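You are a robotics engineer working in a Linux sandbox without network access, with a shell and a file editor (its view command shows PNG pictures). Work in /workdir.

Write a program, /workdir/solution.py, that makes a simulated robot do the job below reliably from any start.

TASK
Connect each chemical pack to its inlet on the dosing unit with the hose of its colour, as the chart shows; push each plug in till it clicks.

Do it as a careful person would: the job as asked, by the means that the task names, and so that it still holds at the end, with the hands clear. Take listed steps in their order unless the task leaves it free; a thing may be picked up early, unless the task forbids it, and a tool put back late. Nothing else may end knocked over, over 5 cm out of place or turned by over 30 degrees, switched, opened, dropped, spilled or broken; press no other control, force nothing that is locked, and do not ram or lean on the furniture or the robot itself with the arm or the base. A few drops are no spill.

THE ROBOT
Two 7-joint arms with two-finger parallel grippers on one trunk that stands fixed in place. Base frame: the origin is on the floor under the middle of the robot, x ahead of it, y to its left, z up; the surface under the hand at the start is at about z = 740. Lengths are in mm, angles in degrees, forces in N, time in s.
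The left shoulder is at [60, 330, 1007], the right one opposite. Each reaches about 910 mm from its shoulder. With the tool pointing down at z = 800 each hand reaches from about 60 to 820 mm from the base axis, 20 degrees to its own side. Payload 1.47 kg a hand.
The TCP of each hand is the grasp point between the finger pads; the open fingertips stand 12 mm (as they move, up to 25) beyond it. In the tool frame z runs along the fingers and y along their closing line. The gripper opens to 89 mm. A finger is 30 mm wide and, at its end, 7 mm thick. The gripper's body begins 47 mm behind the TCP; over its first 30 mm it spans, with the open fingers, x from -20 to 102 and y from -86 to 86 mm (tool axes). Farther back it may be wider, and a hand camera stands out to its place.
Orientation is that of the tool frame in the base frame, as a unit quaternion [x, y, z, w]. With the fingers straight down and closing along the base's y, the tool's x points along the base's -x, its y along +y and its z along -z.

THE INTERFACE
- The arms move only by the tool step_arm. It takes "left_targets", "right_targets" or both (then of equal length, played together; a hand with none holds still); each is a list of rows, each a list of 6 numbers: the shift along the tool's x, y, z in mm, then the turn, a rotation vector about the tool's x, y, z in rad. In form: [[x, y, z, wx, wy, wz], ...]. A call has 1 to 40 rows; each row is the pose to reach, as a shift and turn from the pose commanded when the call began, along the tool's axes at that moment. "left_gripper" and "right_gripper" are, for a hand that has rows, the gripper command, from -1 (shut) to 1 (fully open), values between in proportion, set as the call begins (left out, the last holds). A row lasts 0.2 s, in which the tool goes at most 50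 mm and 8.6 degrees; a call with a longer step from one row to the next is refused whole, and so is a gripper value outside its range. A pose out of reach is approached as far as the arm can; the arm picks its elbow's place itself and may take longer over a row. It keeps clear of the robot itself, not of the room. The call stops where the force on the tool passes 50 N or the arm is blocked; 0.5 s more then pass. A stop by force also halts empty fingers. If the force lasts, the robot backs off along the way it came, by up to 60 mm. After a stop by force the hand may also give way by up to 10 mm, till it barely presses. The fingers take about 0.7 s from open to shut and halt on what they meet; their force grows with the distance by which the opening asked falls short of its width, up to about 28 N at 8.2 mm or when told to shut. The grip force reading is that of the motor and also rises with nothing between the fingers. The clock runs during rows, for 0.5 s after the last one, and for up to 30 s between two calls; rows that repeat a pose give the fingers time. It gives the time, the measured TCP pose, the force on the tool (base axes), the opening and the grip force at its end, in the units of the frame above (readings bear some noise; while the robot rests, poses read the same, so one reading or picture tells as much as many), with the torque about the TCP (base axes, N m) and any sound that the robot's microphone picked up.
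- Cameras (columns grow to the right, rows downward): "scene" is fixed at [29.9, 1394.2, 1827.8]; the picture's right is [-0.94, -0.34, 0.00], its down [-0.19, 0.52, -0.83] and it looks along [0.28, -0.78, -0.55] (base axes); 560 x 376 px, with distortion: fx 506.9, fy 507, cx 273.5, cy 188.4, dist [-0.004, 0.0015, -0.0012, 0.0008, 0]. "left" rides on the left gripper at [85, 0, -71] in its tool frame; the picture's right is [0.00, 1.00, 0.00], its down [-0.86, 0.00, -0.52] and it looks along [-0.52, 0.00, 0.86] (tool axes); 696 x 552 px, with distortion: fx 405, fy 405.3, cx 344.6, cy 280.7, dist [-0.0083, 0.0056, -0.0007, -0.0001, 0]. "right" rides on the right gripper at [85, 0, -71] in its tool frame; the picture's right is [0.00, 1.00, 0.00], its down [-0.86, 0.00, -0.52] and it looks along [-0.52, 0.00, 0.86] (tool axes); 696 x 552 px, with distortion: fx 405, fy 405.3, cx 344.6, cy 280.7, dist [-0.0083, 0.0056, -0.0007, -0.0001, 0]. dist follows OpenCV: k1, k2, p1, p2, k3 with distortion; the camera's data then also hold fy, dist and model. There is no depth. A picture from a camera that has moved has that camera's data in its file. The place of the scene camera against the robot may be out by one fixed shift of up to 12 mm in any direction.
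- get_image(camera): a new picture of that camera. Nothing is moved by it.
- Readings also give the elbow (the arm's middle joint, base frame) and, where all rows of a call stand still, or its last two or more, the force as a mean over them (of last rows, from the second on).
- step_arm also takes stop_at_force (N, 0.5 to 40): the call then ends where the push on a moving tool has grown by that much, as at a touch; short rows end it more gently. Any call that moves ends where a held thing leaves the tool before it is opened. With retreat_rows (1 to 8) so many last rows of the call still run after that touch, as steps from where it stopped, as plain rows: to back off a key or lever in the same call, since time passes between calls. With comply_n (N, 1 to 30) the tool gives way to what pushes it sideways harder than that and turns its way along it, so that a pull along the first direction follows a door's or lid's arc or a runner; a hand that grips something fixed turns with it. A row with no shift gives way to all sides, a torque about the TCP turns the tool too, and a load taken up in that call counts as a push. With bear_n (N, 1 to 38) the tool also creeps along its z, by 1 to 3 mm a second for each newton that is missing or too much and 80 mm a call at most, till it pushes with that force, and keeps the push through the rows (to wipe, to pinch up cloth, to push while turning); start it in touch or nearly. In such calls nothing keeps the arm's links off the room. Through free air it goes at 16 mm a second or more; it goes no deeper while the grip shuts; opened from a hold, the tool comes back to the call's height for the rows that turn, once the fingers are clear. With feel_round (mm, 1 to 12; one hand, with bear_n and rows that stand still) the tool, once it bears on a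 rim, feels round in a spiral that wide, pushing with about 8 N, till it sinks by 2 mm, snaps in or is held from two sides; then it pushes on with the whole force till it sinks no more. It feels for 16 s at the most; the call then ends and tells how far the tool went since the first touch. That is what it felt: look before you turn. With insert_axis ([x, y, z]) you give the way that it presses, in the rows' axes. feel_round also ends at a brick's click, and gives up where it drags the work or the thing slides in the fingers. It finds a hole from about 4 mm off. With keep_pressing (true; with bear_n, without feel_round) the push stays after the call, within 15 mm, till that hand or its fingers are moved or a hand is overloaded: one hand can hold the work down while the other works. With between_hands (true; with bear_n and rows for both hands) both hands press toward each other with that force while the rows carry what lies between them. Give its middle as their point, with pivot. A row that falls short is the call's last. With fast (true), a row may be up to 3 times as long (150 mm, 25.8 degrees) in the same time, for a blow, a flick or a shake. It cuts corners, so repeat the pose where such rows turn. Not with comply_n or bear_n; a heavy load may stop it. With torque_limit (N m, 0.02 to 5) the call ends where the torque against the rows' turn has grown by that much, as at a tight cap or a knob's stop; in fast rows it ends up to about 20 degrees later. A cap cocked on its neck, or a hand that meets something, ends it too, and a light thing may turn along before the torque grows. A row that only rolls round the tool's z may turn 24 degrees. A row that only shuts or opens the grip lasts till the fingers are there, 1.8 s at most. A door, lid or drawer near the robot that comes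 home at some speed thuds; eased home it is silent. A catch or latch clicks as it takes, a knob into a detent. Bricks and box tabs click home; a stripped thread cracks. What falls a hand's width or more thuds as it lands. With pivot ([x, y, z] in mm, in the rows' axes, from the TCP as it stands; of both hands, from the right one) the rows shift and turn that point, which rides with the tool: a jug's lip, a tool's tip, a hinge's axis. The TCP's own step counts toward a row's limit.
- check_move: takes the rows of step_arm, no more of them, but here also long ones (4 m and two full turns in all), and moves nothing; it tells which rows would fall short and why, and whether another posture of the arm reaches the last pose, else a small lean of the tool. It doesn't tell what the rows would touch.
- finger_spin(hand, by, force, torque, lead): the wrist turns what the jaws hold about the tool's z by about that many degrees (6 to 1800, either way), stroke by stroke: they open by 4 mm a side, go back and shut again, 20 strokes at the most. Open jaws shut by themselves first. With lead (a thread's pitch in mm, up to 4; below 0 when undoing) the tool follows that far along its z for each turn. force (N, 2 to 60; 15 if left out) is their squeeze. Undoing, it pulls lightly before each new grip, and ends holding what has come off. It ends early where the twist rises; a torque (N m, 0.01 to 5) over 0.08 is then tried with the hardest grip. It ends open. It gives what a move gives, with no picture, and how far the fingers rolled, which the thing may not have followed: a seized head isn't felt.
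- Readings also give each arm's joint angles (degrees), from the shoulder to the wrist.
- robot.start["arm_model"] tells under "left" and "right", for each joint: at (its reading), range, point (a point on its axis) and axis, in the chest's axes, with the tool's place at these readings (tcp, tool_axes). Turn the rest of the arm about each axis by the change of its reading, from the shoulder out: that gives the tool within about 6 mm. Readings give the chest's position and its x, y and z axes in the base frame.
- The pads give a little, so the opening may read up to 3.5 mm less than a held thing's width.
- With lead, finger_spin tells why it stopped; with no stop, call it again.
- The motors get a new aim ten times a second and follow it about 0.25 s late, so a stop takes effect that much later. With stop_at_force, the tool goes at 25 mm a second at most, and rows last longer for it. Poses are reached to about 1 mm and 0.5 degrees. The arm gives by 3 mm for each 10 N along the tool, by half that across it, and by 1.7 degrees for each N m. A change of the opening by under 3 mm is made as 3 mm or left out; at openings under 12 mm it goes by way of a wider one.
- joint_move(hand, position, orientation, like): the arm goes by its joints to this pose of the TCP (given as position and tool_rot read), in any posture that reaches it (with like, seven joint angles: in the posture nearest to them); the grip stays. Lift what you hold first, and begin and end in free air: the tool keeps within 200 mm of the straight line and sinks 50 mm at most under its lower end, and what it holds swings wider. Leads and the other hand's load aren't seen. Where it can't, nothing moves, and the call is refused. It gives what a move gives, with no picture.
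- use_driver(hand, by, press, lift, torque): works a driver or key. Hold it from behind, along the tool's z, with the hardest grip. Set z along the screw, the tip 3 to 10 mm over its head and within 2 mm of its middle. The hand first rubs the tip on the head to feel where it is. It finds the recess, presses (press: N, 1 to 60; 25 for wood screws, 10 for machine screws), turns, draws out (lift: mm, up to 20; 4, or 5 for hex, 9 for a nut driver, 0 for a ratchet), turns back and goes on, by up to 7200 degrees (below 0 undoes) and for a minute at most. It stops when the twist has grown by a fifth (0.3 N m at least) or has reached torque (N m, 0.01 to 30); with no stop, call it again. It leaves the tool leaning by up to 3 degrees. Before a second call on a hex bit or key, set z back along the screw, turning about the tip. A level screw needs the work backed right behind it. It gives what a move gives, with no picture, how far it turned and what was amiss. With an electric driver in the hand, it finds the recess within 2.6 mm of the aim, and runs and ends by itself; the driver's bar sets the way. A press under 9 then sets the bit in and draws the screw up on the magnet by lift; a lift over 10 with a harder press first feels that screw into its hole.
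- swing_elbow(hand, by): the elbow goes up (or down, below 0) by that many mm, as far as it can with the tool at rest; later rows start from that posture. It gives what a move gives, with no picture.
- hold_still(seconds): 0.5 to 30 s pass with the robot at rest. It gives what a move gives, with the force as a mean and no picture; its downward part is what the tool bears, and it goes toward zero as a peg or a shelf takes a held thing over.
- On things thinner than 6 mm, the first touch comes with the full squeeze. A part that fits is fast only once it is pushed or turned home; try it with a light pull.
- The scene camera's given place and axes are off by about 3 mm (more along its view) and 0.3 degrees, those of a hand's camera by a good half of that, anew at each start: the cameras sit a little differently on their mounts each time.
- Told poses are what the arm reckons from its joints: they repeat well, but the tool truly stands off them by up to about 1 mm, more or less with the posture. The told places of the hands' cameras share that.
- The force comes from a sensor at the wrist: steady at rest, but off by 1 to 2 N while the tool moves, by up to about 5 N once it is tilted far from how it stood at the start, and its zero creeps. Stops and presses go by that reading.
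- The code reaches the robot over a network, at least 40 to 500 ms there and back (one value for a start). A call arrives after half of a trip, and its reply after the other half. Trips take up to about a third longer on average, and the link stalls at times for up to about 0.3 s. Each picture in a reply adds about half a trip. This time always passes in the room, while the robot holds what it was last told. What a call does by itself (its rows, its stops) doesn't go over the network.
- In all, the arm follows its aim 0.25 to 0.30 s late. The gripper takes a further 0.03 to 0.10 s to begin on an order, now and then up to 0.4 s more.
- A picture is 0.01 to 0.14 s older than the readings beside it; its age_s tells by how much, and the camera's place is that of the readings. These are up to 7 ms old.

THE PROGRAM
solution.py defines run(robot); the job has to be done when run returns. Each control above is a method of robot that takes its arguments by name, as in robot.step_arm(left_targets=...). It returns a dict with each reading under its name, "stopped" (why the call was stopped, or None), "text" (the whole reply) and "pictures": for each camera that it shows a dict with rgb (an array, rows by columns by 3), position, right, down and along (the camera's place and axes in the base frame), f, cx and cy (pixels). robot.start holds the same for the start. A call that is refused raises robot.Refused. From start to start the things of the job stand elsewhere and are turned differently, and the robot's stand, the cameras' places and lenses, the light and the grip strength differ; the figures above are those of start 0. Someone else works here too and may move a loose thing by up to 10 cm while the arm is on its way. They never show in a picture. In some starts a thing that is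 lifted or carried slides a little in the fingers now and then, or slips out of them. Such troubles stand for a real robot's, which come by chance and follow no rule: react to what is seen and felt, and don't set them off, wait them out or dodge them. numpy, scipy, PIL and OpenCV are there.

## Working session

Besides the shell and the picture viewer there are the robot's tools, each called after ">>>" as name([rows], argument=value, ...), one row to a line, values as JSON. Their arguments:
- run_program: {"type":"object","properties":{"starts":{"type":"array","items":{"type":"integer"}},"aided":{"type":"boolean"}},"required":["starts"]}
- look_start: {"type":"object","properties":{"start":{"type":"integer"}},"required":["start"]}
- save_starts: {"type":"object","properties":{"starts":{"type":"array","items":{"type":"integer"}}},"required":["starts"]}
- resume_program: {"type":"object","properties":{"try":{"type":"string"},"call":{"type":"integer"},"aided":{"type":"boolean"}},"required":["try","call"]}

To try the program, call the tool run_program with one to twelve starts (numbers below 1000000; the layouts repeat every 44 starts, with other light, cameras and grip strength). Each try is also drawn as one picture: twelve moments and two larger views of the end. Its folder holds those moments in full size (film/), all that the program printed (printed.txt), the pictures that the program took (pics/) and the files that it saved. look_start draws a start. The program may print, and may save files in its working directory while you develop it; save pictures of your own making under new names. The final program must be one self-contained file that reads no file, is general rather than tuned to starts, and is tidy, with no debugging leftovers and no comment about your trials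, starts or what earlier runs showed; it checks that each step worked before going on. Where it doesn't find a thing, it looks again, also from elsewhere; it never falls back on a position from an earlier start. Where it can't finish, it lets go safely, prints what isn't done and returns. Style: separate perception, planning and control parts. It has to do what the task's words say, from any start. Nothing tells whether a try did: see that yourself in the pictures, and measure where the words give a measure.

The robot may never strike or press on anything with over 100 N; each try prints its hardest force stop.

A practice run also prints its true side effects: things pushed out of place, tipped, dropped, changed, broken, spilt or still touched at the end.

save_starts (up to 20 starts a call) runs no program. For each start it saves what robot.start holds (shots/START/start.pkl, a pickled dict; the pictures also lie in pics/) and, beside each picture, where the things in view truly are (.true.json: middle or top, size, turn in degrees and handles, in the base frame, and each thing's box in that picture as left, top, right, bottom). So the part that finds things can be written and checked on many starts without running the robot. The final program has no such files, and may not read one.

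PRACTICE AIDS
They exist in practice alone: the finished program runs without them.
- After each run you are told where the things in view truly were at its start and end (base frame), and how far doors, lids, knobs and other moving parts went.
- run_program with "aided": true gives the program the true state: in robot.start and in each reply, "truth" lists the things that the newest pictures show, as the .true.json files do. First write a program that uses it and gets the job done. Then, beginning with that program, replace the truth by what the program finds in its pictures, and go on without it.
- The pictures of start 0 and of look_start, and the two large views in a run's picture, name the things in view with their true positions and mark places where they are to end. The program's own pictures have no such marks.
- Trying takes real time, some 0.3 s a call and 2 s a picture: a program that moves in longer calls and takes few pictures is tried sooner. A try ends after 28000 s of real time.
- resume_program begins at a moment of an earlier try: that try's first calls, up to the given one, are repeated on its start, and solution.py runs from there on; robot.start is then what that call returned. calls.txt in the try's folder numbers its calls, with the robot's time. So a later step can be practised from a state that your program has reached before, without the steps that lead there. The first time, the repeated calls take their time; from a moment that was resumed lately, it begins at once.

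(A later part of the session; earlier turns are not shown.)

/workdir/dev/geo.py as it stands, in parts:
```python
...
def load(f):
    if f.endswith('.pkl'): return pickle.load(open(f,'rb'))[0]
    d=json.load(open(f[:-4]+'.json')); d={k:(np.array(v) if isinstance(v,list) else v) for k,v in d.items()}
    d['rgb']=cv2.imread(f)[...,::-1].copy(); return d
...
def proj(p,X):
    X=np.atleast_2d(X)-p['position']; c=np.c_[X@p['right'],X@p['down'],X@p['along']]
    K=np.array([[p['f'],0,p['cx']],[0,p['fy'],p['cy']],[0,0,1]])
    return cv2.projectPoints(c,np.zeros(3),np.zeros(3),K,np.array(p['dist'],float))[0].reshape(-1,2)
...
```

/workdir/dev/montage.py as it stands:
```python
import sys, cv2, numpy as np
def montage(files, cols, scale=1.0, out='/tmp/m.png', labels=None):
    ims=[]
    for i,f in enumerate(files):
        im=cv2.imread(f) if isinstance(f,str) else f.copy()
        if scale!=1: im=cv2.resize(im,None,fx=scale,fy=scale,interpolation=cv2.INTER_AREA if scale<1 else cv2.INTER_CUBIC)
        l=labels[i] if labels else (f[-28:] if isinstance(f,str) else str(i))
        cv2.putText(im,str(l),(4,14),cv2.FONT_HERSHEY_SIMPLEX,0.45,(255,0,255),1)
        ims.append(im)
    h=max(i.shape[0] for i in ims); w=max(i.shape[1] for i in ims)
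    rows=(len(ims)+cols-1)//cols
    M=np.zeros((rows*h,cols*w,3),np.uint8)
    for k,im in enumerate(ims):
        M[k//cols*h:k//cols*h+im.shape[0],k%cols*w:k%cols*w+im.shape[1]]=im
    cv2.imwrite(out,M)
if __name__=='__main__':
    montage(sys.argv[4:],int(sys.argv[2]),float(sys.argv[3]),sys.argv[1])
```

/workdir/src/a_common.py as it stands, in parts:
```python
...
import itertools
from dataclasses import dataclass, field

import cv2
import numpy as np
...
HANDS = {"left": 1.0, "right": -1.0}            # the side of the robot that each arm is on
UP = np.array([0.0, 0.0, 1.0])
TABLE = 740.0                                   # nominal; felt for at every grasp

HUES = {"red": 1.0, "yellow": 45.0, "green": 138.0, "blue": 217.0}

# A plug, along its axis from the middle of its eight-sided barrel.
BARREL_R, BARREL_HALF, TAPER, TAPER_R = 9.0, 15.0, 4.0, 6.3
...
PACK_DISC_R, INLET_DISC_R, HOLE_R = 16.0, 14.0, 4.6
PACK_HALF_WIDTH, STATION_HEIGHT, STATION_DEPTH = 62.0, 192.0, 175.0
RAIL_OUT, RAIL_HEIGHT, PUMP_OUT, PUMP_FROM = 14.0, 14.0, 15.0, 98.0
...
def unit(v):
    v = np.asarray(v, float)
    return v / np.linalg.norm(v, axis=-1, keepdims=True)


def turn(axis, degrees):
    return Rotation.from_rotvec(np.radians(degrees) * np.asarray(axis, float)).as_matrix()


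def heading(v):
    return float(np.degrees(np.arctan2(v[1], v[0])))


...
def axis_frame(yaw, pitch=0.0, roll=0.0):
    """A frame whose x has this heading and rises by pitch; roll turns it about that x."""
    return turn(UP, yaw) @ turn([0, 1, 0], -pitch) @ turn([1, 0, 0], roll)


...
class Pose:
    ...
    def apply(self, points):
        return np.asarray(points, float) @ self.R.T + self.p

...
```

View /tmp/m.png

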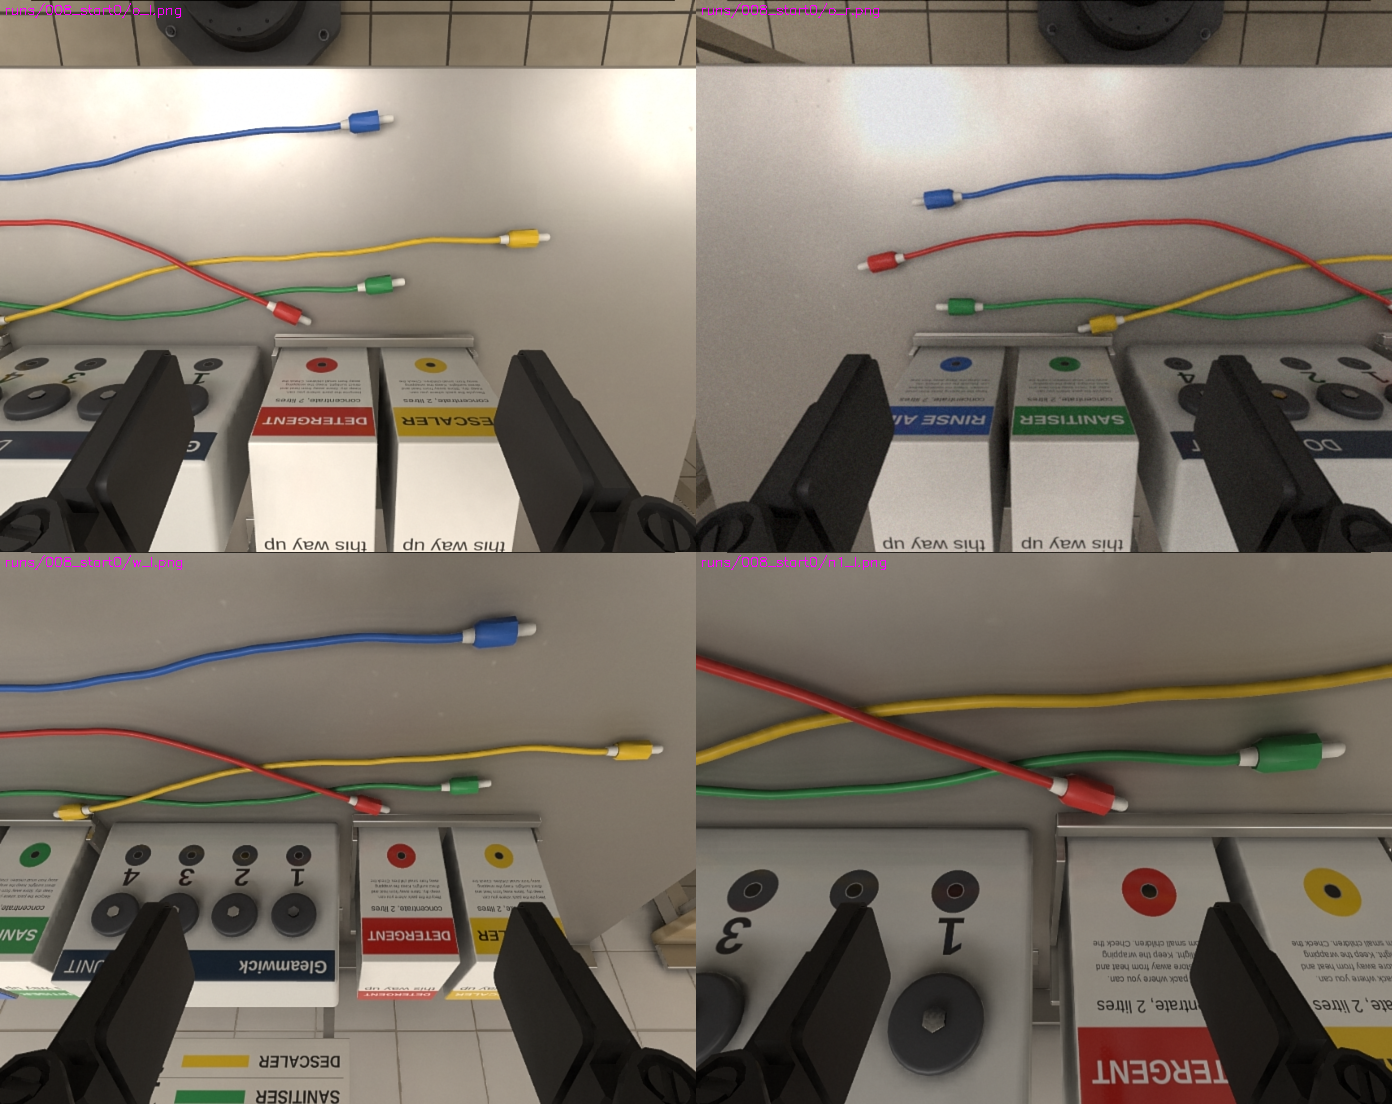

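View /tmp/m2.png

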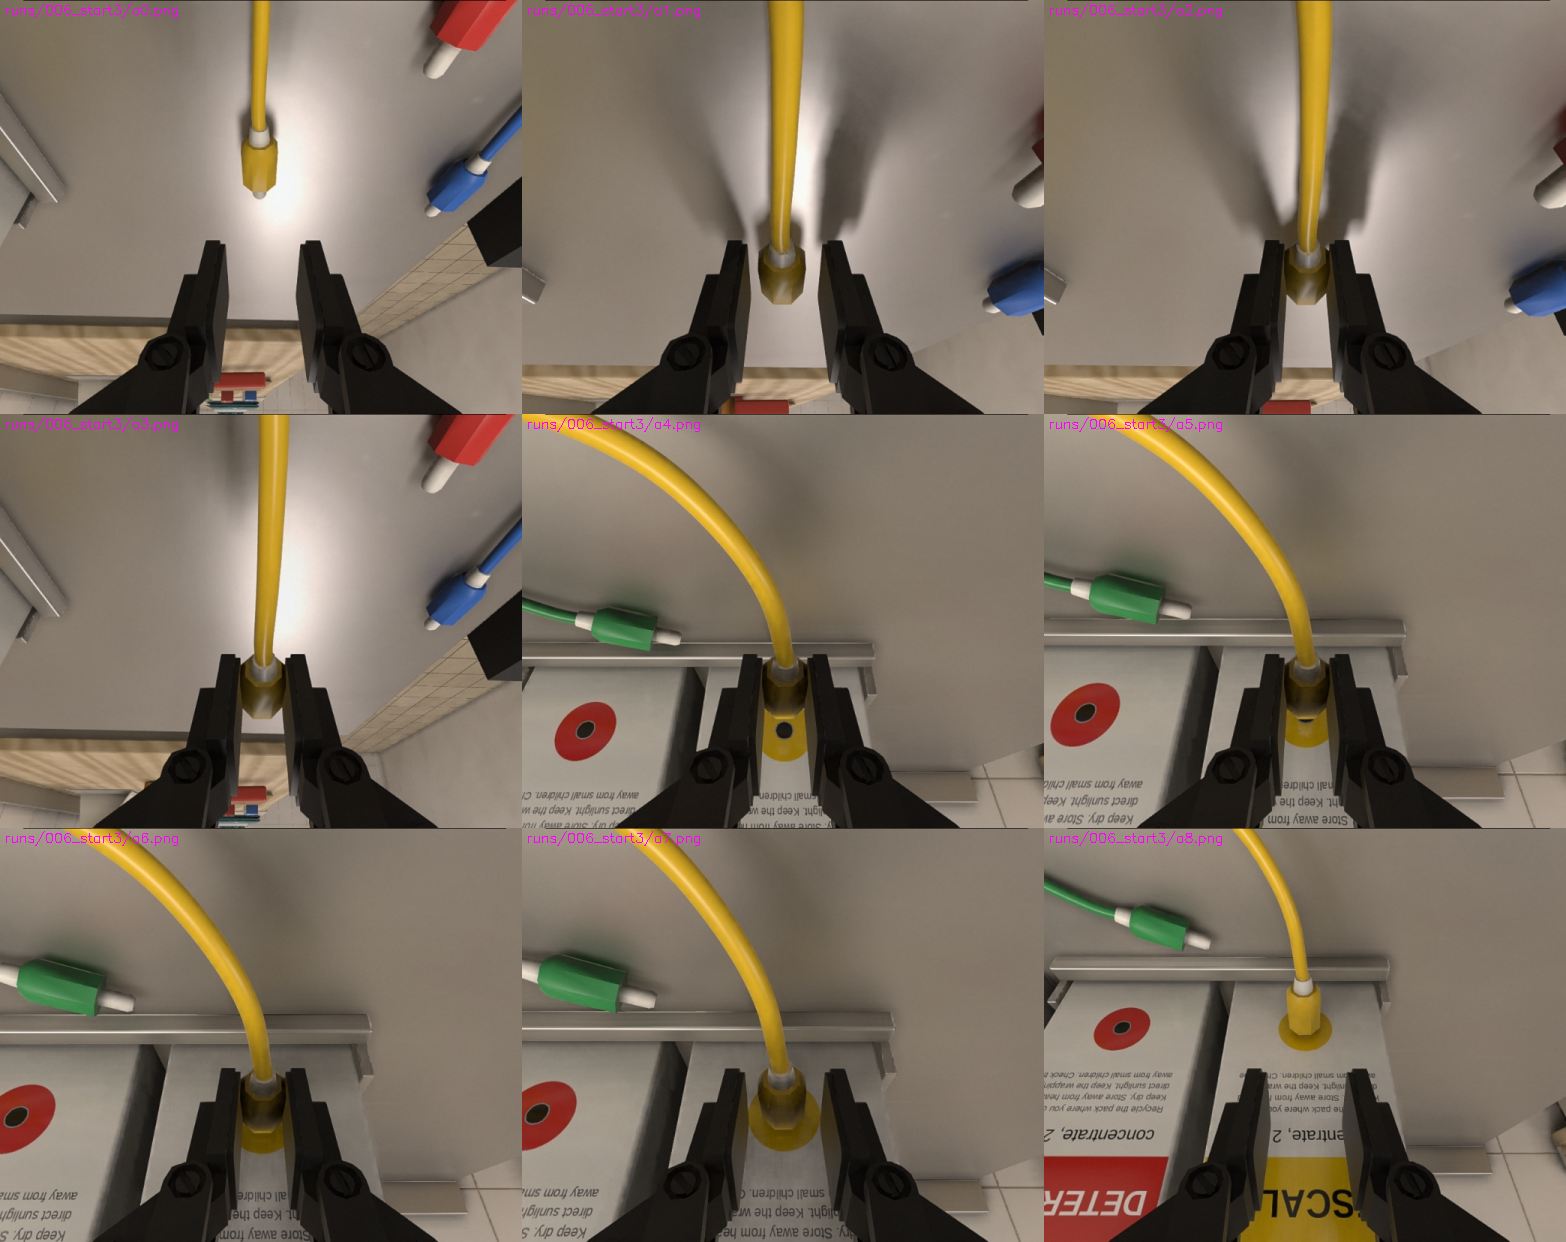

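```bash
cd /workdir && python3 dev/montage.py /tmp/m.png 3 0.8 runs/008_start0/chart.png runs/008_start5/chart.png runs/008_start21/n2_r.png runs/008_start5/o_l.png runs/008_start5/o_r.png runs/008_start28/o_l.png; python3 - <<'E'
import json,glob,numpy as np,pickle
D=[]
for s in range(30):
    T={}
    for f in glob.glob(f'shots/{s}/pics/*.true.json'):
        d=json.load(open(f)); d=d if isinstance(d,list) else d.get('things',d)
        for t in d:
            T[(t['name'],tuple(t['centre']))]=t
    pk=[t for t in T.values() if 'pack' in t['name']][0]
    F=pk['centre'][0]-75
    D+= [F-t['centre'][0] for t in T.values() if 'plug' in t['name']]
D=np.sort(D); print(len(D),D[:70].astype(int),D[-12:])
r=pickle.load(open('shots/0/start.pkl','rb')); print(r.keys()); print({k:(v if k!='rgb' else v.shape) for k,v in r['pictures']['left'].items()})
E
```

```text
Traceback (most recent call last):
  File "<stdin>", line 9, in <module>
IndexError: list index out of range
```

View /tmp/m.png

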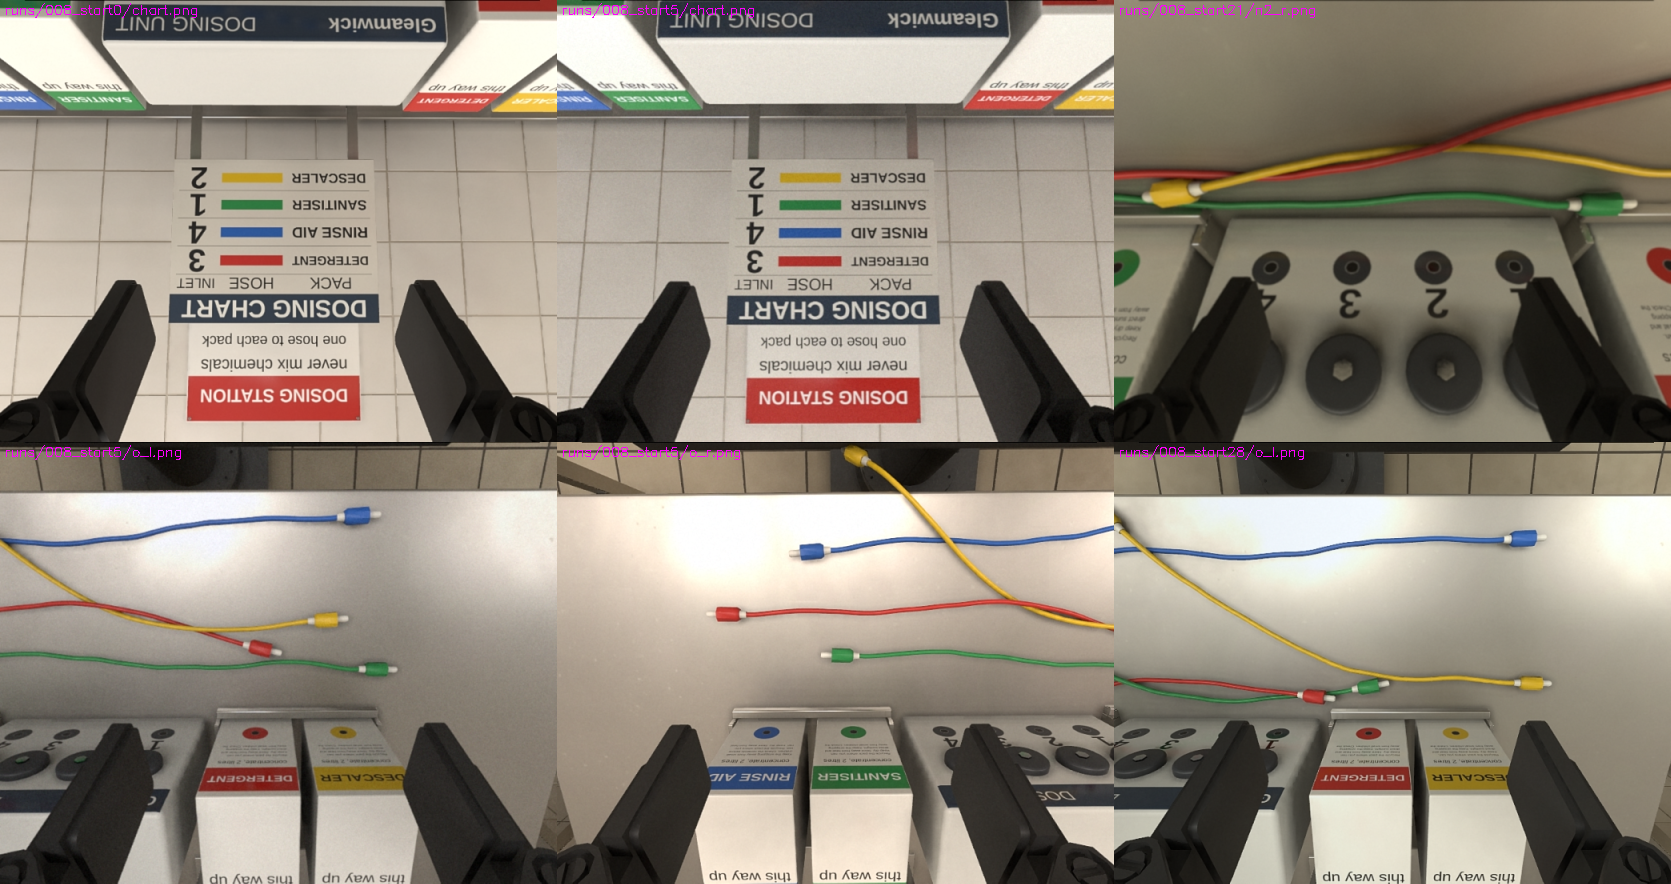

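```bash
cd /workdir && ls shots/0/pics; head -c 700 shots/0/pics/000_scene.true.json; cat > dev/truth.py <<'E'
import json,glob,numpy as np
OFF={'des':315,'det':205,'san':-205,'rin':-315}
def things(s):
    T={}
    for f in glob.glob(f'/workdir/shots/{s}/**/*.true.json',recursive=True):
        d=json.load(open(f))
        if isinstance(d,dict): d=[v for v in d.values() if isinstance(v,list) and v and isinstance(v[0],dict)][0]
        for t in d:
            if 'centre' in t: T[(t['name'],tuple(t['centre']))]=t
    return list(T.values())
def station(s):
    pk=[t for t in things(s) if 'pack' in t['name']]
    if not pk: return None
    return pk[0]['centre'][0]-75, pk[0]['centre'][1]-OFF[pk[0]['name'][:3]]
def plugs(s): return [(t['name'].split()[0],np.array(t['centre'],float)) for t in things(s) if 'plug' in t['name']]
E
python3 - <<'E'
import sys; sys.path.insert(0,'dev')
from truth import *
import pickle
D=[]
for s in range(30):
    st=station(s)
    if st is None: print('none',s); continue
    D+=[st[0]-p[0] for c,p in plugs(s)]
D=np.sort(D); print(len(D),D[:70].astype(int),D[-12:])
r=pickle.load(open('shots/0/start.pkl','rb')); print(r.keys()); print({k:(v if k!='rgb' else v.shape) for k,v in r['pictures']['left'].items()})
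E
```

```text
000_left.json
000_left.png
000_left.true.json
000_right.json
000_right.png
000_right.true.json
000_scene.json
000_scene.png
000_scene.true.json
{"time_s": 0.0, "things": [{"name": "red hose", "centre": [497.0, -98.0, 745.0], "corners": [[509.0, -362.0, 749.0], [509.0, -362.0, 749.0], [560.0, 158.0, 750.0], [560.0, 158.0, 750.0]], "top_z": 751.0, "box": [251, 161, 308, 233]}, {"name": "red hose plug", "centre": [570.0, 178.0, 749.0], "size": [18.0, 18.0, 50.0], "yaw": -115.0, "tilt": 87, "foot_top_z": [739.0, 759.0], "box": [238, 231, 251, 240]}, {"name": "red hose plug", "centre": [514.0, -385.0, 749.0], "size": [18.0, 18.0, 50.0], "yaw": -175.0, "tilt": 90, "foot_top_z": [740.0, 758.0], "box": [306, 156, 310, 163]}, {"name": "blue hose", "centre": [412.0, -32.0, 744.0], "corners": [[379.0, 236.0, 749.0], [447.0, -300.0, 749.0], [44none 0
none 4
none 7
none 26
208 [14 19 22 22 25 27 27 27 28 30 30 30 30 32 32 33 34 34 35 36 37 37 38 39
 40 43 44 47 47 49 49 50 51 51 51 53 53 54 56 58 58 60 61 61 61 64 65 66
 68 70 70 70 71 71 76 77 78 80 80 81 82 85 86 86 87 89 90 91 91 92] [249. 249. 254. 254. 255. 256. 258. 259. 260. 269. 270. 335.]
dict_keys(['stopped', 'text', 't', 'left_position', 'left_tool_rot', 'left_wrist_force', 'left_ft_torque', 'left_opening', 'left_grasp_force', 'left_joint angles', 'left_elbow', 'right_position', 'right_tool_rot', 'right_wrist_force', 'right_ft_torque', 'right_opening', 'right_grasp_force', 'right_joint angles', 'right_elbow', 'chest position', 'chest axes', 'pictures', 'arm_model'])
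{'position': array([ 278.6,  145.9, 1205.3]), 'right': array([9.0e-04, 1.0e+00, 2.2e-03]), 'down': array([ 0.8535, -0.002 ,  0.5211]), 'along': array([ 0.5211,  0.0014, -0.8535]), 'f': 405.0, 'cx': 344.6, 'cy': 280.7, 'fy': 405.3, 'dist': array([-0.0083,  0.0056, -0.0007, -0.0001,  0.    ]), 'model': 'radial', 'age_s': 0.039, 'rgb': (552, 696, 3)}
```

```bash
cd /workdir && python3 - <<'E'
import sys; sys.path.insert(0,'dev')
from geo import *
import pickle,numpy as np,cv2
from scipy.spatial.transform import Rotation as Rot
out=[]
for s,side in((0,'l'),(9,'r')):
    ps=[pickle.load(open(f'runs/008_start{s}/{n}_{side}.pkl','rb')) for n in('w','n0','n1','o')]
    im=np.max([p[0]['rgb'] for p in ps],0)
    p,r=ps[0]; h={'l':'left','r':'right'}[side]
    R=Rot.from_quat(r[h+'_tool_rot']).as_matrix(); t=np.array(r[h+'_position'])
    print(np.round((p['position']-t)@R,2), np.round(p['along']@R,4), r[h+'_opening'])
    big=cv2.resize(np.clip(im.astype(float)*1.6,0,255).astype(np.uint8),None,fx=5,fy=5,interpolation=cv2.INTER_CUBIC)
    for sg in(1,-1):
        y=44.4
        P=np.array([[15,y+7,4],[15,y+7,12],[15,y,12],[-15,y,12],[-15,y,-20]])*[1,sg,1]
        uv=(proj(p,P@R.T+t)+.5)*5-.5
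        cv2.polylines(big,[np.round(uv).astype(np.int32)],False,(255,0,0),1)
    out.append(np.hstack([big[335*5:480*5,100*5:220*5],big[335*5:480*5,480*5:600*5]]))
cv2.imwrite('/tmp/m.png',np.hstack(out)[...,::-1][:,:2400])
im=cv2.imread('/tmp/m.png'); cv2.imwrite('/tmp/m.png',cv2.resize(im,None,fx=.7,fy=.7,interpolation=cv2.INTER_AREA))
E
```

```text
[ 85.33  -0.2  -70.42] [-0.5183 -0.0012  0.8553] 88.8
[ 84.55   1.19 -70.84] [-5.164e-01  1.000e-04  8.564e-01] 88.8
```

View /tmp/m.png

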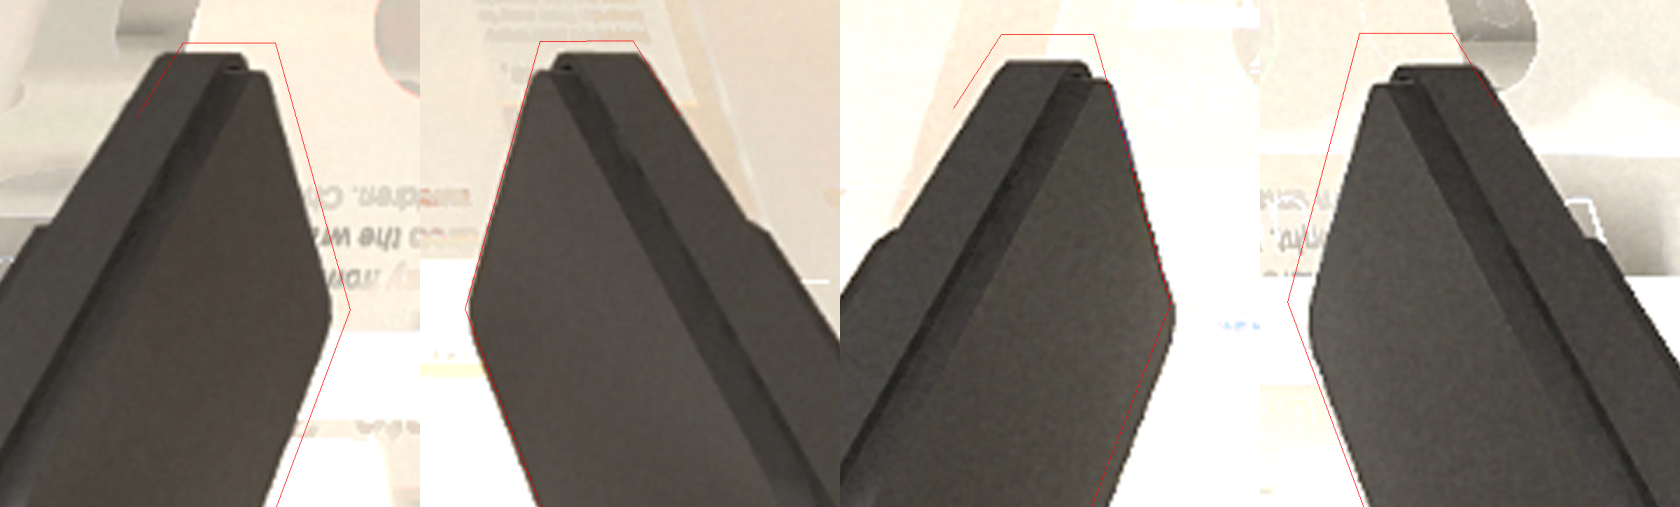

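```bash
cd /workdir && python3 - <<'E'
s=open('src/a_common.py').read()
s=s.replace('''from dataclasses import dataclass, field
''','''from dataclasses import dataclass, field
from functools import cached_property
''')
s=s.replace('''TABLE = 740.0                                   # nominal; felt for at every grasp

HUES = {"red": 1.0, "yellow": 45.0, "green": 138.0, "blue": 217.0}
''','''TABLE = 740.0

# Hue and saturation of the hoses, their plugs and the discs on the packs.
COLOURS = {"red": (0.0, 0.56), "yellow": (49.0, 0.60), "green": (139.0, 0.42), "blue": (221.0, 0.52)}
''')
open('src/a_common.py','w').write(s)
E
cat > src/b_perception.py <<'E'


# ======================================================================================
# Perception
# ======================================================================================

class Shot:
    """A picture with its camera; shift corrects the camera's place, in the camera's axes."""

    def __init__(self, picture, shift=(0.0, 0.0, 0.0)):
        axes = np.column_stack([picture[key] for key in ("right", "down", "along")]).astype(float)
        self.rgb = picture["rgb"]
        self.camera = Pose(np.asarray(picture["position"], float) + axes @ np.asarray(shift), axes)
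        self.focal = np.array([picture["f"], picture.get("fy", picture["f"])], float)
        self.middle = np.array([picture["cx"], picture["cy"]], float)
        self.dist = np.asarray(picture.get("dist", np.zeros(5)), float)

    def _distorted(self, xy):
        k1, k2, p1, p2, k3 = self.dist
        x, y = xy[..., 0], xy[..., 1]
        r2 = x * x + y * y
        radial = 1 + r2 * (k1 + r2 * (k2 + r2 * k3))
        return np.stack([x * radial + 2 * p1 * x * y + p2 * (r2 + 2 * x * x),
                         y * radial + 2 * p2 * x * y + p1 * (r2 + 2 * y * y)], -1)

    def project(self, points):
        local = self.camera.local(points)
        xy = np.clip(local[..., :2] / np.maximum(local[..., 2:], 1e-3), -1.3, 1.3)
        return self._distorted(xy) * self.focal + self.middle

    def ray(self, pixel):
        seen = (np.asarray(pixel, float) - self.middle) / self.focal
        xy = seen
        for _ in range(3):
            xy = xy + seen - self._distorted(xy)
        return unit(self.camera.R @ np.r_[xy, 1.0])

    def pixel_size(self, point):
        return float(self.camera.local(point)[2] / self.focal[0])

    def sample(self, image, points):
        return sample(image, self.project(points))

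    @cached_property
    def balanced(self):
        rgb = cv2.GaussianBlur(self.rgb.astype(np.float32), (0, 0), 0.7)
        some = rgb[::4, ::4].reshape(-1, 3)
        top = some.max(1)
        plain = some[(top > 50) & (top < 245) & (some.min(1) > 0.6 * top)]
        if len(plain) > 100:
            rgb /= np.median(plain / plain.mean(1, keepdims=True), axis=0)
        return rgb

    @cached_property
    def whiteness(self):
        """The logarithm of the weakest channel: low on what is dark or coloured."""
        return np.log(self.balanced.min(2) + 12.0)

    @cached_property
    def colours(self):
        """For each colour, how fully each pixel shows it: 1 on it and 0 off it."""
        r, g, b = np.moveaxis(self.balanced, 2, 0)
        tint = ((r - (g + b) / 2) + 0.866j * (g - b)) / (self.balanced.max(2) + 10.0)
        fields = {}
        for name, (hue, saturation) in COLOURS.items():
            t = tint * np.exp(-1j * np.radians(hue)) / saturation
            off_hue = np.maximum(np.abs(t.imag) - 0.15 * t.real, 0.0)
            fields[name] = np.clip(t.real - 1.6 * off_hue, 0.0, 1.0).astype(np.float32)
        return fields


def sample(image, pixels):
    """Values of an image at any pixel places; NaN outside it."""
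    where = [pixels[..., 1], pixels[..., 0]]
    return ndimage.map_coordinates(image, where, order=1, cval=np.nan, output=np.float32)


def find_edges(image, pixels, normals, reach):
    """Along each normal, the offset in pixels at which the image falls most, and by how much."""
    steps = np.arange(-np.ceil(reach) - 2.0, np.ceil(reach) + 2.1, 0.5)
    profiles = sample(image, pixels[:, None] + steps[:, None] * normals[:, None])
    fall = np.nan_to_num(-ndimage.gaussian_filter1d(profiles, 1.8, axis=1, order=1, mode="nearest"))
    best = np.argmax((fall * np.exp(-0.25 * (steps / reach) ** 2))[:, 2:-2], axis=1) + 2
    before, peak, after = (fall[np.arange(len(best)), best + k] for k in (-1, 0, 1))
    between = np.clip(0.5 * (after - before) / np.maximum(2 * peak - before - after, 1e-6), -1, 1)
    return steps[best] + 0.5 * between, 6.0 * peak


def crossing(rays):
    """The point nearest to rays given as (origin, direction), and how far the worst one misses it."""
    origins, directions = (np.array(part) for part in zip(*rays))
    across = np.eye(3) - directions[:, :, None] * directions[:, None, :]
    point = np.linalg.lstsq(across.sum(0), np.einsum("nij,nj->i", across, origins), rcond=None)[0]
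    return point, float(np.linalg.norm(np.einsum("nij,nj->ni", across, point - origins), axis=1).max())


def grid(xs, ys, zs):
    """Points for all combinations of the values, without the axes that have only one."""
    return np.stack(np.meshgrid(xs, ys, zs, indexing="ij"), -1).squeeze().astype(float)


# --------------------------------------------------------------------------- the cameras

# Straight parts of the outline of a fully open finger in the tool frame: their two ends,
# and a direction that leads off the finger.
FINGER_OUTLINE = [((15.0, 47.6, 12.0), (15.0, 50.2, 12.0), (1, 0, 1)),
                  ((11.0, 44.4, 11.0), (-10.0, 44.4, 11.0), (0, -1, 0)),
                  ((-14.0, 44.4, 7.0), (-14.0, 44.4, -8.0), (0, -1, 0)),
                  ((15.0, 51.4, 9.5), (15.0, 51.4, 2.5), (0, 1, 0))]


def camera_shift(shots, tool):
    """How far a hand's camera sits off its told place, from the outline of the open fingers.

    The shots look at different backgrounds; tool is the hand's pose in the first one.
    """
    shot = shots[0]
    darkness = -np.log(np.max([s.balanced.mean(2) for s in shots], axis=0) + 40.0)
    points, normals = [], []
    for (start, end, off), side in itertools.product(FINGER_OUTLINE, ([1, 1, 1], [1, -1, 1])):
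        line = tool.apply(np.linspace(start, end, 10) * side)
        a, b, outside = shot.project([line[0], line[-1], line[0] + tool.R @ np.multiply(off, side)])
        normal = unit([b[1] - a[1], a[0] - b[0]])
        points.append(line)
        normals.append(np.tile(normal * np.sign(normal @ (outside - a)), (len(line), 1)))
    points, normals = np.vstack(points), np.vstack(normals)

    def pixels(shift):
        return shot.project(points - shot.camera.R @ shift)

    shift = np.zeros(3)
    for reach in (12.0, 5.0, 2.5):
        offsets, strength = find_edges(darkness, pixels(shift), normals, reach)
        found = pixels(shift) + offsets[:, None] * normals
        misses = lambda s: ((pixels(s) - found) * normals).sum(1) * (strength > 0.15)
        shift = least_squares(lambda s: np.r_[misses(s), 0.3 * s], shift, loss="soft_l1", f_scale=0.5).x
    return shift if np.median(np.abs(misses(shift))) < 1.0 else np.zeros(3)


# --------------------------------------------------------------------------- the station

def pack_disc_rays(shot):
    """Rays to the packs' sockets in a picture, by colour: each is a coloured ellipse with a dark middle."""
    rays = {}
    for colour, strength in shot.colours.items():
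        outlines, _ = cv2.findContours((strength > 0.5).astype(np.uint8), cv2.RETR_EXTERNAL, cv2.CHAIN_APPROX_NONE)
        best = 0.08
        for outline in (o for o in outlines if len(o) > 30):
            middle, sizes, angle = cv2.fitEllipse(outline)
            if not 8 < min(sizes) < 200 or max(sizes) > 3.5 * min(sizes):
                continue
            to_round = turn(UP, angle)[:2, :2] / (np.array(sizes) / 2)
            misfit = np.std(np.linalg.norm((outline[:, 0] - middle) @ to_round, axis=1))
            bright = shot.balanced.max(2)
            ring = middle + 0.65 * unit([[1, 0], [0, 1], [-1, 0], [0, -1]]) @ np.linalg.inv(to_round)
            if misfit < best and sample(bright, np.array([middle]))[0] < 0.7 * sample(bright, ring).min():
                best, rays[colour] = misfit, (shot.camera.p, shot.ray(middle))
    return rays


def locate_packs(shots):
    """The sockets of those packs that are seen from two places or more."""
    sightings = [pack_disc_rays(shot) for shot in shots]
    packs = {}
    for colour in COLOURS:
        rays = [seen[colour] for seen in sightings if colour in seen]
        for some in (c for n in range(len(rays), 1, -1) for c in itertools.combinations(rays, n)):
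            point, miss = crossing(some)
            spread = min(a[1] @ b[1] for a, b in itertools.combinations(some, 2))
            if miss < 3.0 and spread < 0.99 and 25.0 < point[2] - TABLE < STATION_HEIGHT:
                packs[colour] = point
                break
    return packs


def station_frame(sockets):
    """A frame on the table under the middle of the station's front, its x leading into the sockets."""
    sockets = np.array(list(sockets))
    middle = sockets.mean(0)
    along = np.linalg.svd(sockets[:, :2] - middle[:2])[2][0]
    inward = np.array([along[1], -along[0]])
    return Pose(np.r_[middle[:2], TABLE], axis_frame(heading(inward * np.sign(inward @ middle[:2]))))


RING = np.array([[0.0, np.cos(a), np.sin(a)] for a in np.linspace(0, 2 * np.pi, 48, endpoint=False)])


def disc_contrast(shot, face, places, radius):
    """How much like a dark or coloured disc on a light ground each place of an upright face looks."""
    inner, outer = (shot.sample(shot.whiteness, face.apply(places[..., None, :] + r * RING[::2]))
                    for r in (radius - 1.6, radius + 1.6))
    return np.clip(np.nan_to_num(outer - inner), -0.1, 0.35).mean(-1) / 0.35


def find_disc(shot, face, radius, search):
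    """Where the disc round a socket lies on an upright face, near that frame's origin; or None."""
    span = np.arange(-search, search + 0.1, 1.0)
    places = grid([0.0], span, span).reshape(-1, 3)
    fit = np.r_[places[np.argmax(disc_contrast(shot, face, places, radius))][1:], radius]

    def pixels(fit, extra=0.0):
        return shot.project(face.apply(np.r_[0.0, fit[:2]] + (fit[2] + extra) * RING))

    size = shot.pixel_size(face.p)
    for reach in (2.0, 1.0):
        normals = unit(pixels(fit, 1.0) - pixels(fit))
        offsets, strength = find_edges(-shot.whiteness, pixels(fit), normals, reach / size)
        found, clear = pixels(fit) + offsets[:, None] * normals, strength > 0.12
        misses = lambda f: size * ((pixels(f) - found) * normals).sum(1)
        fit = least_squares(lambda f: np.r_[misses(f) * clear, f[2] - radius], fit, loss="cauchy", f_scale=0.2).x
    good = clear & (np.abs(misses(fit)) < 0.2 + 0.5 * size)
    if good.mean() < 0.55 or abs(fit[2] - radius) > 1.2:
        return None
    return face.apply(np.r_[0.0, fit[:2]])


def locate_inlets(shots, station, packs):
    """The inlets between the packs, at the height of the packs' sockets; right to left."""
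    places = station.local(list(packs.values()))
    ys = np.arange(places[places[:, 1] < 0, 1].max() + PACK_HALF_WIDTH,
                   places[places[:, 1] > 0, 1].min() - PACK_HALF_WIDTH, 1.0)
    tried = grid([0.0], ys, places[:, 2].mean() + np.arange(-8.0, 8.1, 1.0))
    contrast = np.max([disc_contrast(shot, station, tried, INLET_DISC_R) for shot in shots], axis=0)
    inlets = []
    for _ in COLOURS:
        best = np.unravel_index(np.argmax(contrast), contrast.shape)
        contrast[np.abs(ys - ys[best[0]]) < 2.5 * INLET_DISC_R] = -1.0
        found = locate_socket(shots, Pose(station.apply(tried[best]), station.R), INLET_DISC_R)
        if found is not None:
            inlets.append(found)
    return sorted(inlets, key=lambda point: station.local(point)[1])


def locate_socket(shots, guess, radius):
    """A socket's middle from all pictures that show its disc; on the guessed face if only one does."""
    seen = [(shot.camera.p, find_disc(shot, guess, radius, 6.0)) for shot in shots]
    seen = [(eye, point) for eye, point in seen if point is not None]
    if not seen:
        return None
    rays = [(eye, unit(point - eye)) for eye, point in seen]
    if min(a[1] @ b[1] for a in rays for b in rays) > 0.98:
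        return np.mean([point for _, point in seen], axis=0)
    return crossing(rays)[0]


def upright_view(shot, image, face, ys, zs):
    """An upright face as one would read it: rows run down and columns to the right."""
    return shot.sample(image, face.apply(grid([0.0], ys[::-1], zs[::-1]))).T


def glyph(patch):
    """The one dark sign that lies wholly inside a patch, scaled to a standard height; or None."""
    if patch.size == 0 or np.isnan(patch).any():
        return None
    paper, ink = np.percentile(patch, [80, 3])
    dark = np.clip((paper - patch) / max(paper - ink, 1e-3), 0, 1).astype(np.float32)
    _, _, boxes, _ = cv2.connectedComponentsWithStats((dark > 0.5).astype(np.uint8))
    inside = [(area, x, y, w, h) for x, y, w, h, area in boxes[1:]
              if x > 0 and y > 0 and x + w < patch.shape[1] and y + h < patch.shape[0] and h > 0.3 * patch.shape[0]]
    if not inside or paper - ink < 0.25:
        return None
    _, x, y, w, h = max(inside)
    side = max(w, h)
    square = np.zeros((h, side), np.float32)
    square[:, (side - w) // 2:(side - w) // 2 + w] = dark[y:y + h, x:x + w]
    sign = cv2.GaussianBlur(cv2.resize(square, (32, 32), interpolation=cv2.INTER_AREA), (0, 0), 1.2).ravel()
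    return unit(sign - sign.mean())


def inlet_number(shots, inlet):
    """The look of the number over an inlet."""
    for shot in sorted(shots, key=lambda s: abs(inlet.local(s.camera.p)[1])):
        ys, zs = np.arange(-16.0, 16.0, 0.25), np.arange(INLET_DISC_R + 0.5, INLET_DISC_R + 32.0, 0.25)
        sign = glyph(upright_view(shot, shot.whiteness, inlet, ys, zs))
        if sign is not None:
            return sign
    return None


def chart_numbers(shot, station):
    """For each colour, the look of the number that follows its bar on the chart."""
    face = station @ Pose(np.array([CHART_BEHIND, 0.0, 0.0]), np.eye(3))
    ys, zs = np.arange(-200.0, 200.0, 0.4), np.arange(STATION_HEIGHT, 460.0, 0.4)
    paper = upright_view(shot, shot.whiteness, face, ys, zs)
    signs = {}
    for colour, strength in shot.colours.items():
        mask = (upright_view(shot, strength, face, ys, zs) > 0.5).astype(np.uint8)
        _, _, boxes, _ = cv2.connectedComponentsWithStats(mask)
        for x, y, w, h, area in boxes[1:]:
            if area > 0.85 * w * h and 4 * h < w < 10 * h and h > 10:
                sign = glyph(paper[max(y - h, 0):y + 2 * h, x + w + h // 2:x + w + 5 * h])
                if sign is not None:
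                    signs[colour] = sign
    return signs


def read_chart(chart, numbers):
    """Which inlet each colour goes to, as an index into numbers; None unless the match is clear."""
    if len(chart) < len(COLOURS) or len(numbers) < len(COLOURS) or any(n is None for n in numbers):
        return None
    likeness = np.array(list(chart.values())) @ np.array(numbers).T
    rows, columns = linear_sum_assignment(-likeness)
    if likeness[rows, columns].min() < 0.6 or (likeness.argmax(1) == columns).sum() < len(COLOURS) - 1:
        return None
    return dict(zip(chart, columns))
E
python3 - <<'E'
s=open('/workdir/src/a_common.py').read()
s=s.replace('''PACK_HALF_WIDTH, STATION_HEIGHT, STATION_DEPTH = 62.0, 192.0, 175.0''','''PACK_HALF_WIDTH, STATION_HEIGHT, STATION_DEPTH, CHART_BEHIND = 62.0, 192.0, 175.0, 135.0''')
open('/workdir/src/a_common.py','w').write(s)
E
cat > dev/lib.py <<'E'
import sys, glob, pickle, json, time
sys.path.insert(0,'/workdir/dev')
for _f in sorted(glob.glob('/workdir/src/*.py')): exec(compile(open(_f).read(),_f,'exec'))
from montage import montage
S12=[0,1,2,5,6,7,9,15,20,21,26,28]
def tool_of(r,h): return Pose(np.array(r[h+'_position'],float),Rotation.from_quat(r[h+'_tool_rot']).as_matrix())
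def ld(s,n): return pickle.load(open(f'/workdir/runs/008_start{s}/{n}.pkl','rb'))
def calib(s):
    out={}
    for h in HANDS:
        ps=[ld(s,f'{n}_{h[0]}') for n in('w','n0','n1','o')]
        out[h]=camera_shift([Shot(p[0]) for p in ps],tool_of(ps[0][1],h))
    return out
E
cat > /tmp/t1.py <<'E'
exec(open('/workdir/dev/lib.py').read())
A=[]
for s in S12:
    c=calib(s)
    r=pickle.load(open(f'/workdir/shots/{s}/start.pkl','rb'))
    for h in HANDS:
        one=camera_shift([Shot(r['pictures'][h])],tool_of(r,h))
        p,rr=ld(s,'w_'+h[0]); T=tool_of(rr,h); sh=Shot(p,c[h])
        print(s,h,c[h].round(2),one.round(2),'told',T.local(p['position']).round(1),'fit',T.local(sh.camera.p).round(1)); A.append(c[h])
print(np.mean(A,0),np.std(A,0))
B=[]
for s in range(30):
    r=pickle.load(open(f'/workdir/shots/{s}/start.pkl','rb'))
    for h in HANDS: B.append(camera_shift([Shot(r['pictures'][h])],tool_of(r,h)))
B=np.array(B); B=B[B.any(1)]; print(len(B),np.mean(B,0),np.std(B,0))
E
python3 /tmp/t1.py
```

```text
0 left [ 0.66 -0.56  0.7 ] [0. 0. 0.] told [ 85.3  -0.2 -70.4] fit [ 85.4   0.5 -69.5]
0 right [0. 0. 0.] [-1.05 -2.83  0.63] told [ 84.    0.1 -70.1] fit [ 84.    0.1 -70.1]
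1 left [1.96 0.25 0.76] [ 1.69 -0.27  1.23] told [ 85.1   0.3 -69.5] fit [ 84.5   2.2 -69. ]
1 right [-0.03  1.34 -3.62] [-0.21  1.18 -3.6 ] told [ 85.7   0.3 -70.2] fit [ 86.5   0.3 -74. ]
2 left [ 1.25 -1.07 -1.5 ] [ 1.33 -0.73 -1.38] told [ 84.6  -0.2 -70.3] fit [ 86.3   1.1 -71. ]
2 right [0. 0. 0.] [-0.46 -1.09  0.47] told [ 84.7   0.9 -71. ] fit [ 84.7   0.9 -71. ]
5 left [-1.13  0.11  5.5 ] [-0.78  0.32  5.5 ] told [ 85.3   0.4 -70.5] fit [ 82.4  -0.7 -65.8]
5 right [ 2.12 -1.45  1.15] [ 1.67 -1.33  0.91] told [ 85.2  -1.4 -70.9] fit [ 85.9   0.7 -69.2]
6 left [-1.11  0.49 -2.51] [-1.18  0.33 -2.43] told [ 84.8   0.3 -70.4] fit [ 85.7  -0.8 -72.8]
6 right [0.31 0.23 0.61] [ 0.38 -0.09  0.61] told [ 85.9   0.4 -70.1] fit [ 85.4   0.7 -69.7]
7 left [-1.88  1.3   3.7 ] [-2.23  0.7   3.51] told [ 86.   -0.7 -70.2] fit [ 83.   -2.6 -67.7]
7 right [ 1.71  0.1  -1.31] [ 1.71 -0.48 -1.02] told [ 84.4  -0.3 -70.1] fit [ 85.    1.4 -71.3]
9 left [0. 0. 0.] [-0.54 -2.72 -0.39] told [ 84.8  -0.2 -70.3] fit [ 84.8  -0.2 -70.3]
9 right [-0.96 -2.02 -0.09] [-0.7  -1.9  -0.29] told [ 84.6   1.2 -70.8] fit [ 86.3   0.2 -69.9]
15 left [ 1.53 -0.7   1.74] [ 1.59 -0.49  1.57] told [ 85.5   0.3 -70.5] fit [ 85.2   1.8 -68.6]
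15 right [ 2.24  0.69 -1.57] [ 2.23  0.08 -1.22] told [ 84.9  -0.9 -70.3] fit [ 85.1   1.3 -72. ]
20 left [ 0.75 -0.94  0.11] [ 0.66 -0.84 -0.1 ] told [ 84.9  -0.2 -70.6] fit [ 85.7   0.5 -70. ]
20 right [-0.95 -0.83  1.57] [-0.37 -0.76  1.43] told [ 84.4   0.9 -70.6] fit [ 84.3  -0.1 -68.8]
21 left [ 1.27 -1.47 -0.92] [ 1.68 -1.45 -0.74] told [ 85.2   0.4 -70.6] fit [ 87.    1.7 -70.6]
21 right [0.46 0.63 2.27] [0.48 0.58 2.26] told [ 85.5  -1.1 -70.6] fit [ 83.8  -0.6 -69. ]
26 left [-1.6  -0.37  0.57] [-1.32 -1.98  0.85] told [ 86.1   0.1 -69. ] fit [ 86.1  -1.5 -68.4]
26 right [ 0.6  -0.29  1.09] [ 0.38 -0.56  1.37] told [ 85.6   0.6 -70.8] fit [ 85.3   1.2 -69.7]
28 left [ 0.84 -0.32 -0.9 ] [ 1.11 -0.73 -0.62] told [ 84.5   0.1 -70. ] fit [ 85.2   0.9 -70.6]
28 right [0. 0. 0.] [-1.38  0.57  1.67] told [ 85.3   0.6 -70.1] fit [ 85.3   0.6 -70.1]
[ 0.33497825 -0.20255058  0.30676998] [1.15183845 0.81388994 1.87262743]
56 [ 0.17266434 -0.44114635  0.60003425] [1.10569075 1.00296227 2.2275224 ]
```

```bash
cd /workdir && cat > /tmp/t2.py <<'E'
exec(open('/workdir/dev/lib.py').read())
src=open('/workdir/src/b_perception.py').read()
f=src[src.index('def camera_shift'):src.index('# --------------------------------------------------------------------------- the station')]
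f=f.replace("return shift if np.median(np.abs(misses(shift))) < 1.0 else np.zeros(3)","return shift,misses(shift),strength,found")
exec(f)
np.set_printoptions(linewidth=200,suppress=True)
M=[]
for s in S12:
    for h in HANDS:
        ps=[ld(s,f'{n}_{h[0]}') for n in('w','n0','n1','o')]
        sh,m,st,fo=camera_shift([Shot(p[0]) for p in ps],tool_of(ps[0][1],h))
        m=np.median(m.reshape(8,10),1); M.append(m); print(s,h,sh.round(2),m.round(1),np.median(st.reshape(8,10),1).round(1))
print(np.mean(M,0).round(2),np.std(M,0).round(2))
E
python3 /tmp/t2.py
```

```text
0 left [ 0.66 -0.56  0.7 ] [ 0.8  0.3 -1.1 -1.3 -0.2 -0.1 -2.9 -2.4] [0.7 0.8 0.7 0.8 1.  1.  0.7 0.7]
0 right [-0.98 -2.49 -0.16] [ 2.4  0.1 -0.3 -1.8 -0.5 -0.2 -2.  -1.9] [0.8 0.7 0.7 0.8 0.9 1.  0.7 0.7]
1 left [1.96 0.25 0.76] [ 1.8  0.1 -0.5 -1.8 -0.4 -0.1 -2.2 -1.7] [0.7 0.5 0.8 0.7 0.8 0.8 0.6 0.7]
1 right [-0.03  1.34 -3.62] [ 0.3  0.6 -1.  -0.9 -0.2 -0.2 -2.  -2.1] [0.9 0.8 0.8 0.9 0.8 1.  0.7 0.7]
2 left [ 1.25 -1.07 -1.5 ] [ 2.1  0.  -0.3 -1.6 -0.6 -0.1 -2.  -2. ] [0.8 0.8 0.9 0.7 0.9 0.9 0.7 0.7]
2 right [-0.33 -1.35  0.43] [ 1.4  0.2 -0.6 -1.4 -0.3 -0.1 -2.5 -2.5] [0.8 0.7 0.7 0.9 0.8 0.9 0.7 0.7]
5 left [-1.13  0.11  5.5 ] [ 0.2  1.  -1.3 -0.6 -0.2 -0.3 -2.9 -2.6] [0.7 0.9 1.  0.9 0.8 0.9 0.9 0.7]
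5 right [ 2.12 -1.45  1.15] [ 0.2  1.  -1.1 -0.5 -0.2 -0.3 -2.7 -2.9] [0.8 0.8 1.  1.1 0.9 1.1 0.8 0.9]
6 left [-1.11  0.49 -2.51] [ 0.2  0.9 -1.1 -0.7 -0.2 -0.2 -2.4 -2.2] [0.9 1.  1.  0.8 0.8 0.7 0.8 0.9]
6 right [0.31 0.23 0.61] [ 0.4  0.5 -1.1 -0.9 -0.2 -0.2 -2.6 -2.6] [0.9 0.8 0.9 1.  0.8 1.  0.8 0.8]
7 left [-1.88  1.3   3.7 ] [ 0.3  0.7 -1.3 -0.9 -0.2 -0.2 -2.8 -2.3] [0.6 0.8 0.9 0.7 0.8 0.9 0.6 0.8]
7 right [ 1.71  0.1  -1.31] [ 0.4  0.6 -1.2 -1.1 -0.2 -0.2 -2.1 -2.4] [0.8 0.8 0.7 0.8 0.8 0.9 0.8 0.7]
9 left [-0.55 -2.78 -0.19] [ 0.2  1.1 -1.4 -0.8 -0.1 -0.2 -2.  -1.9] [0.7 0.8 0.9 0.7 0.9 0.9 0.6 0.7]
9 right [-0.96 -2.02 -0.09] [ 1.5  0.1 -0.4 -1.2 -0.6 -0.1 -2.6 -2.8] [0.9 0.9 0.8 1.  0.9 1.  0.9 0.8]
15 left [ 1.53 -0.7   1.74] [ 0.4  0.6 -1.3 -1.1 -0.1 -0.1 -2.5 -2.4] [0.8 0.6 0.7 0.8 0.9 1.  0.7 0.7]
15 right [ 2.24  0.69 -1.57] [ 0.2  1.5 -1.3 -0.6 -0.1 -0.3 -2.  -2.5] [0.8 0.8 0.7 0.8 0.9 1.  0.7 0.7]
20 left [ 0.75 -0.94  0.11] [ 0.4  0.5 -0.9 -1.  -0.2 -0.2 -2.9 -2.6] [1.  1.  0.9 0.9 0.9 0.9 1.  0.9]
20 right [-0.95 -0.83  1.57] [ 0.4  0.6 -1.2 -1.1 -0.1 -0.1 -1.9 -1.9] [0.7 0.6 0.7 0.9 0.7 0.8 0.7 0.8]
21 left [ 1.27 -1.47 -0.92] [ 0.2  0.9 -1.1 -0.6 -0.2 -0.3 -2.4 -2.5] [0.8 0.8 0.8 0.8 0.9 0.8 0.7 0.7]
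21 right [0.46 0.63 2.27] [ 0.6  0.4 -1.1 -1.3 -0.1 -0.1 -2.  -1.8] [0.8 0.6 0.7 0.9 0.7 0.8 0.6 0.6]
26 left [-1.6  -0.37  0.57] [ 0.3  0.9 -1.6 -1.1 -0.1 -0.1 -2.2 -2. ] [0.8 0.8 0.7 0.7 0.8 0.9 0.6 0.7]
26 right [ 0.6  -0.29  1.09] [ 0.3  0.7 -1.4 -1.  -0.2 -0.2 -2.5 -2.6] [0.8 0.8 0.7 0.8 0.9 1.1 0.8 0.8]
28 left [ 0.84 -0.32 -0.9 ] [ 0.3  0.5 -0.9 -0.6 -0.2 -0.3 -3.  -2.7] [0.9 0.9 1.  1.  1.  0.9 0.9 0.8]
28 right [-1.12  0.85  1.25] [ 0.   2.1 -1.7 -0.3 -0.2 -0.6 -1.9 -1.8] [0.8 0.8 0.8 0.9 0.7 0.9 0.8 0.7]
[ 0.65  0.66 -1.05 -1.01 -0.22 -0.19 -2.37 -2.29] [0.65 0.46 0.37 0.38 0.14 0.09 0.36 0.35]
```

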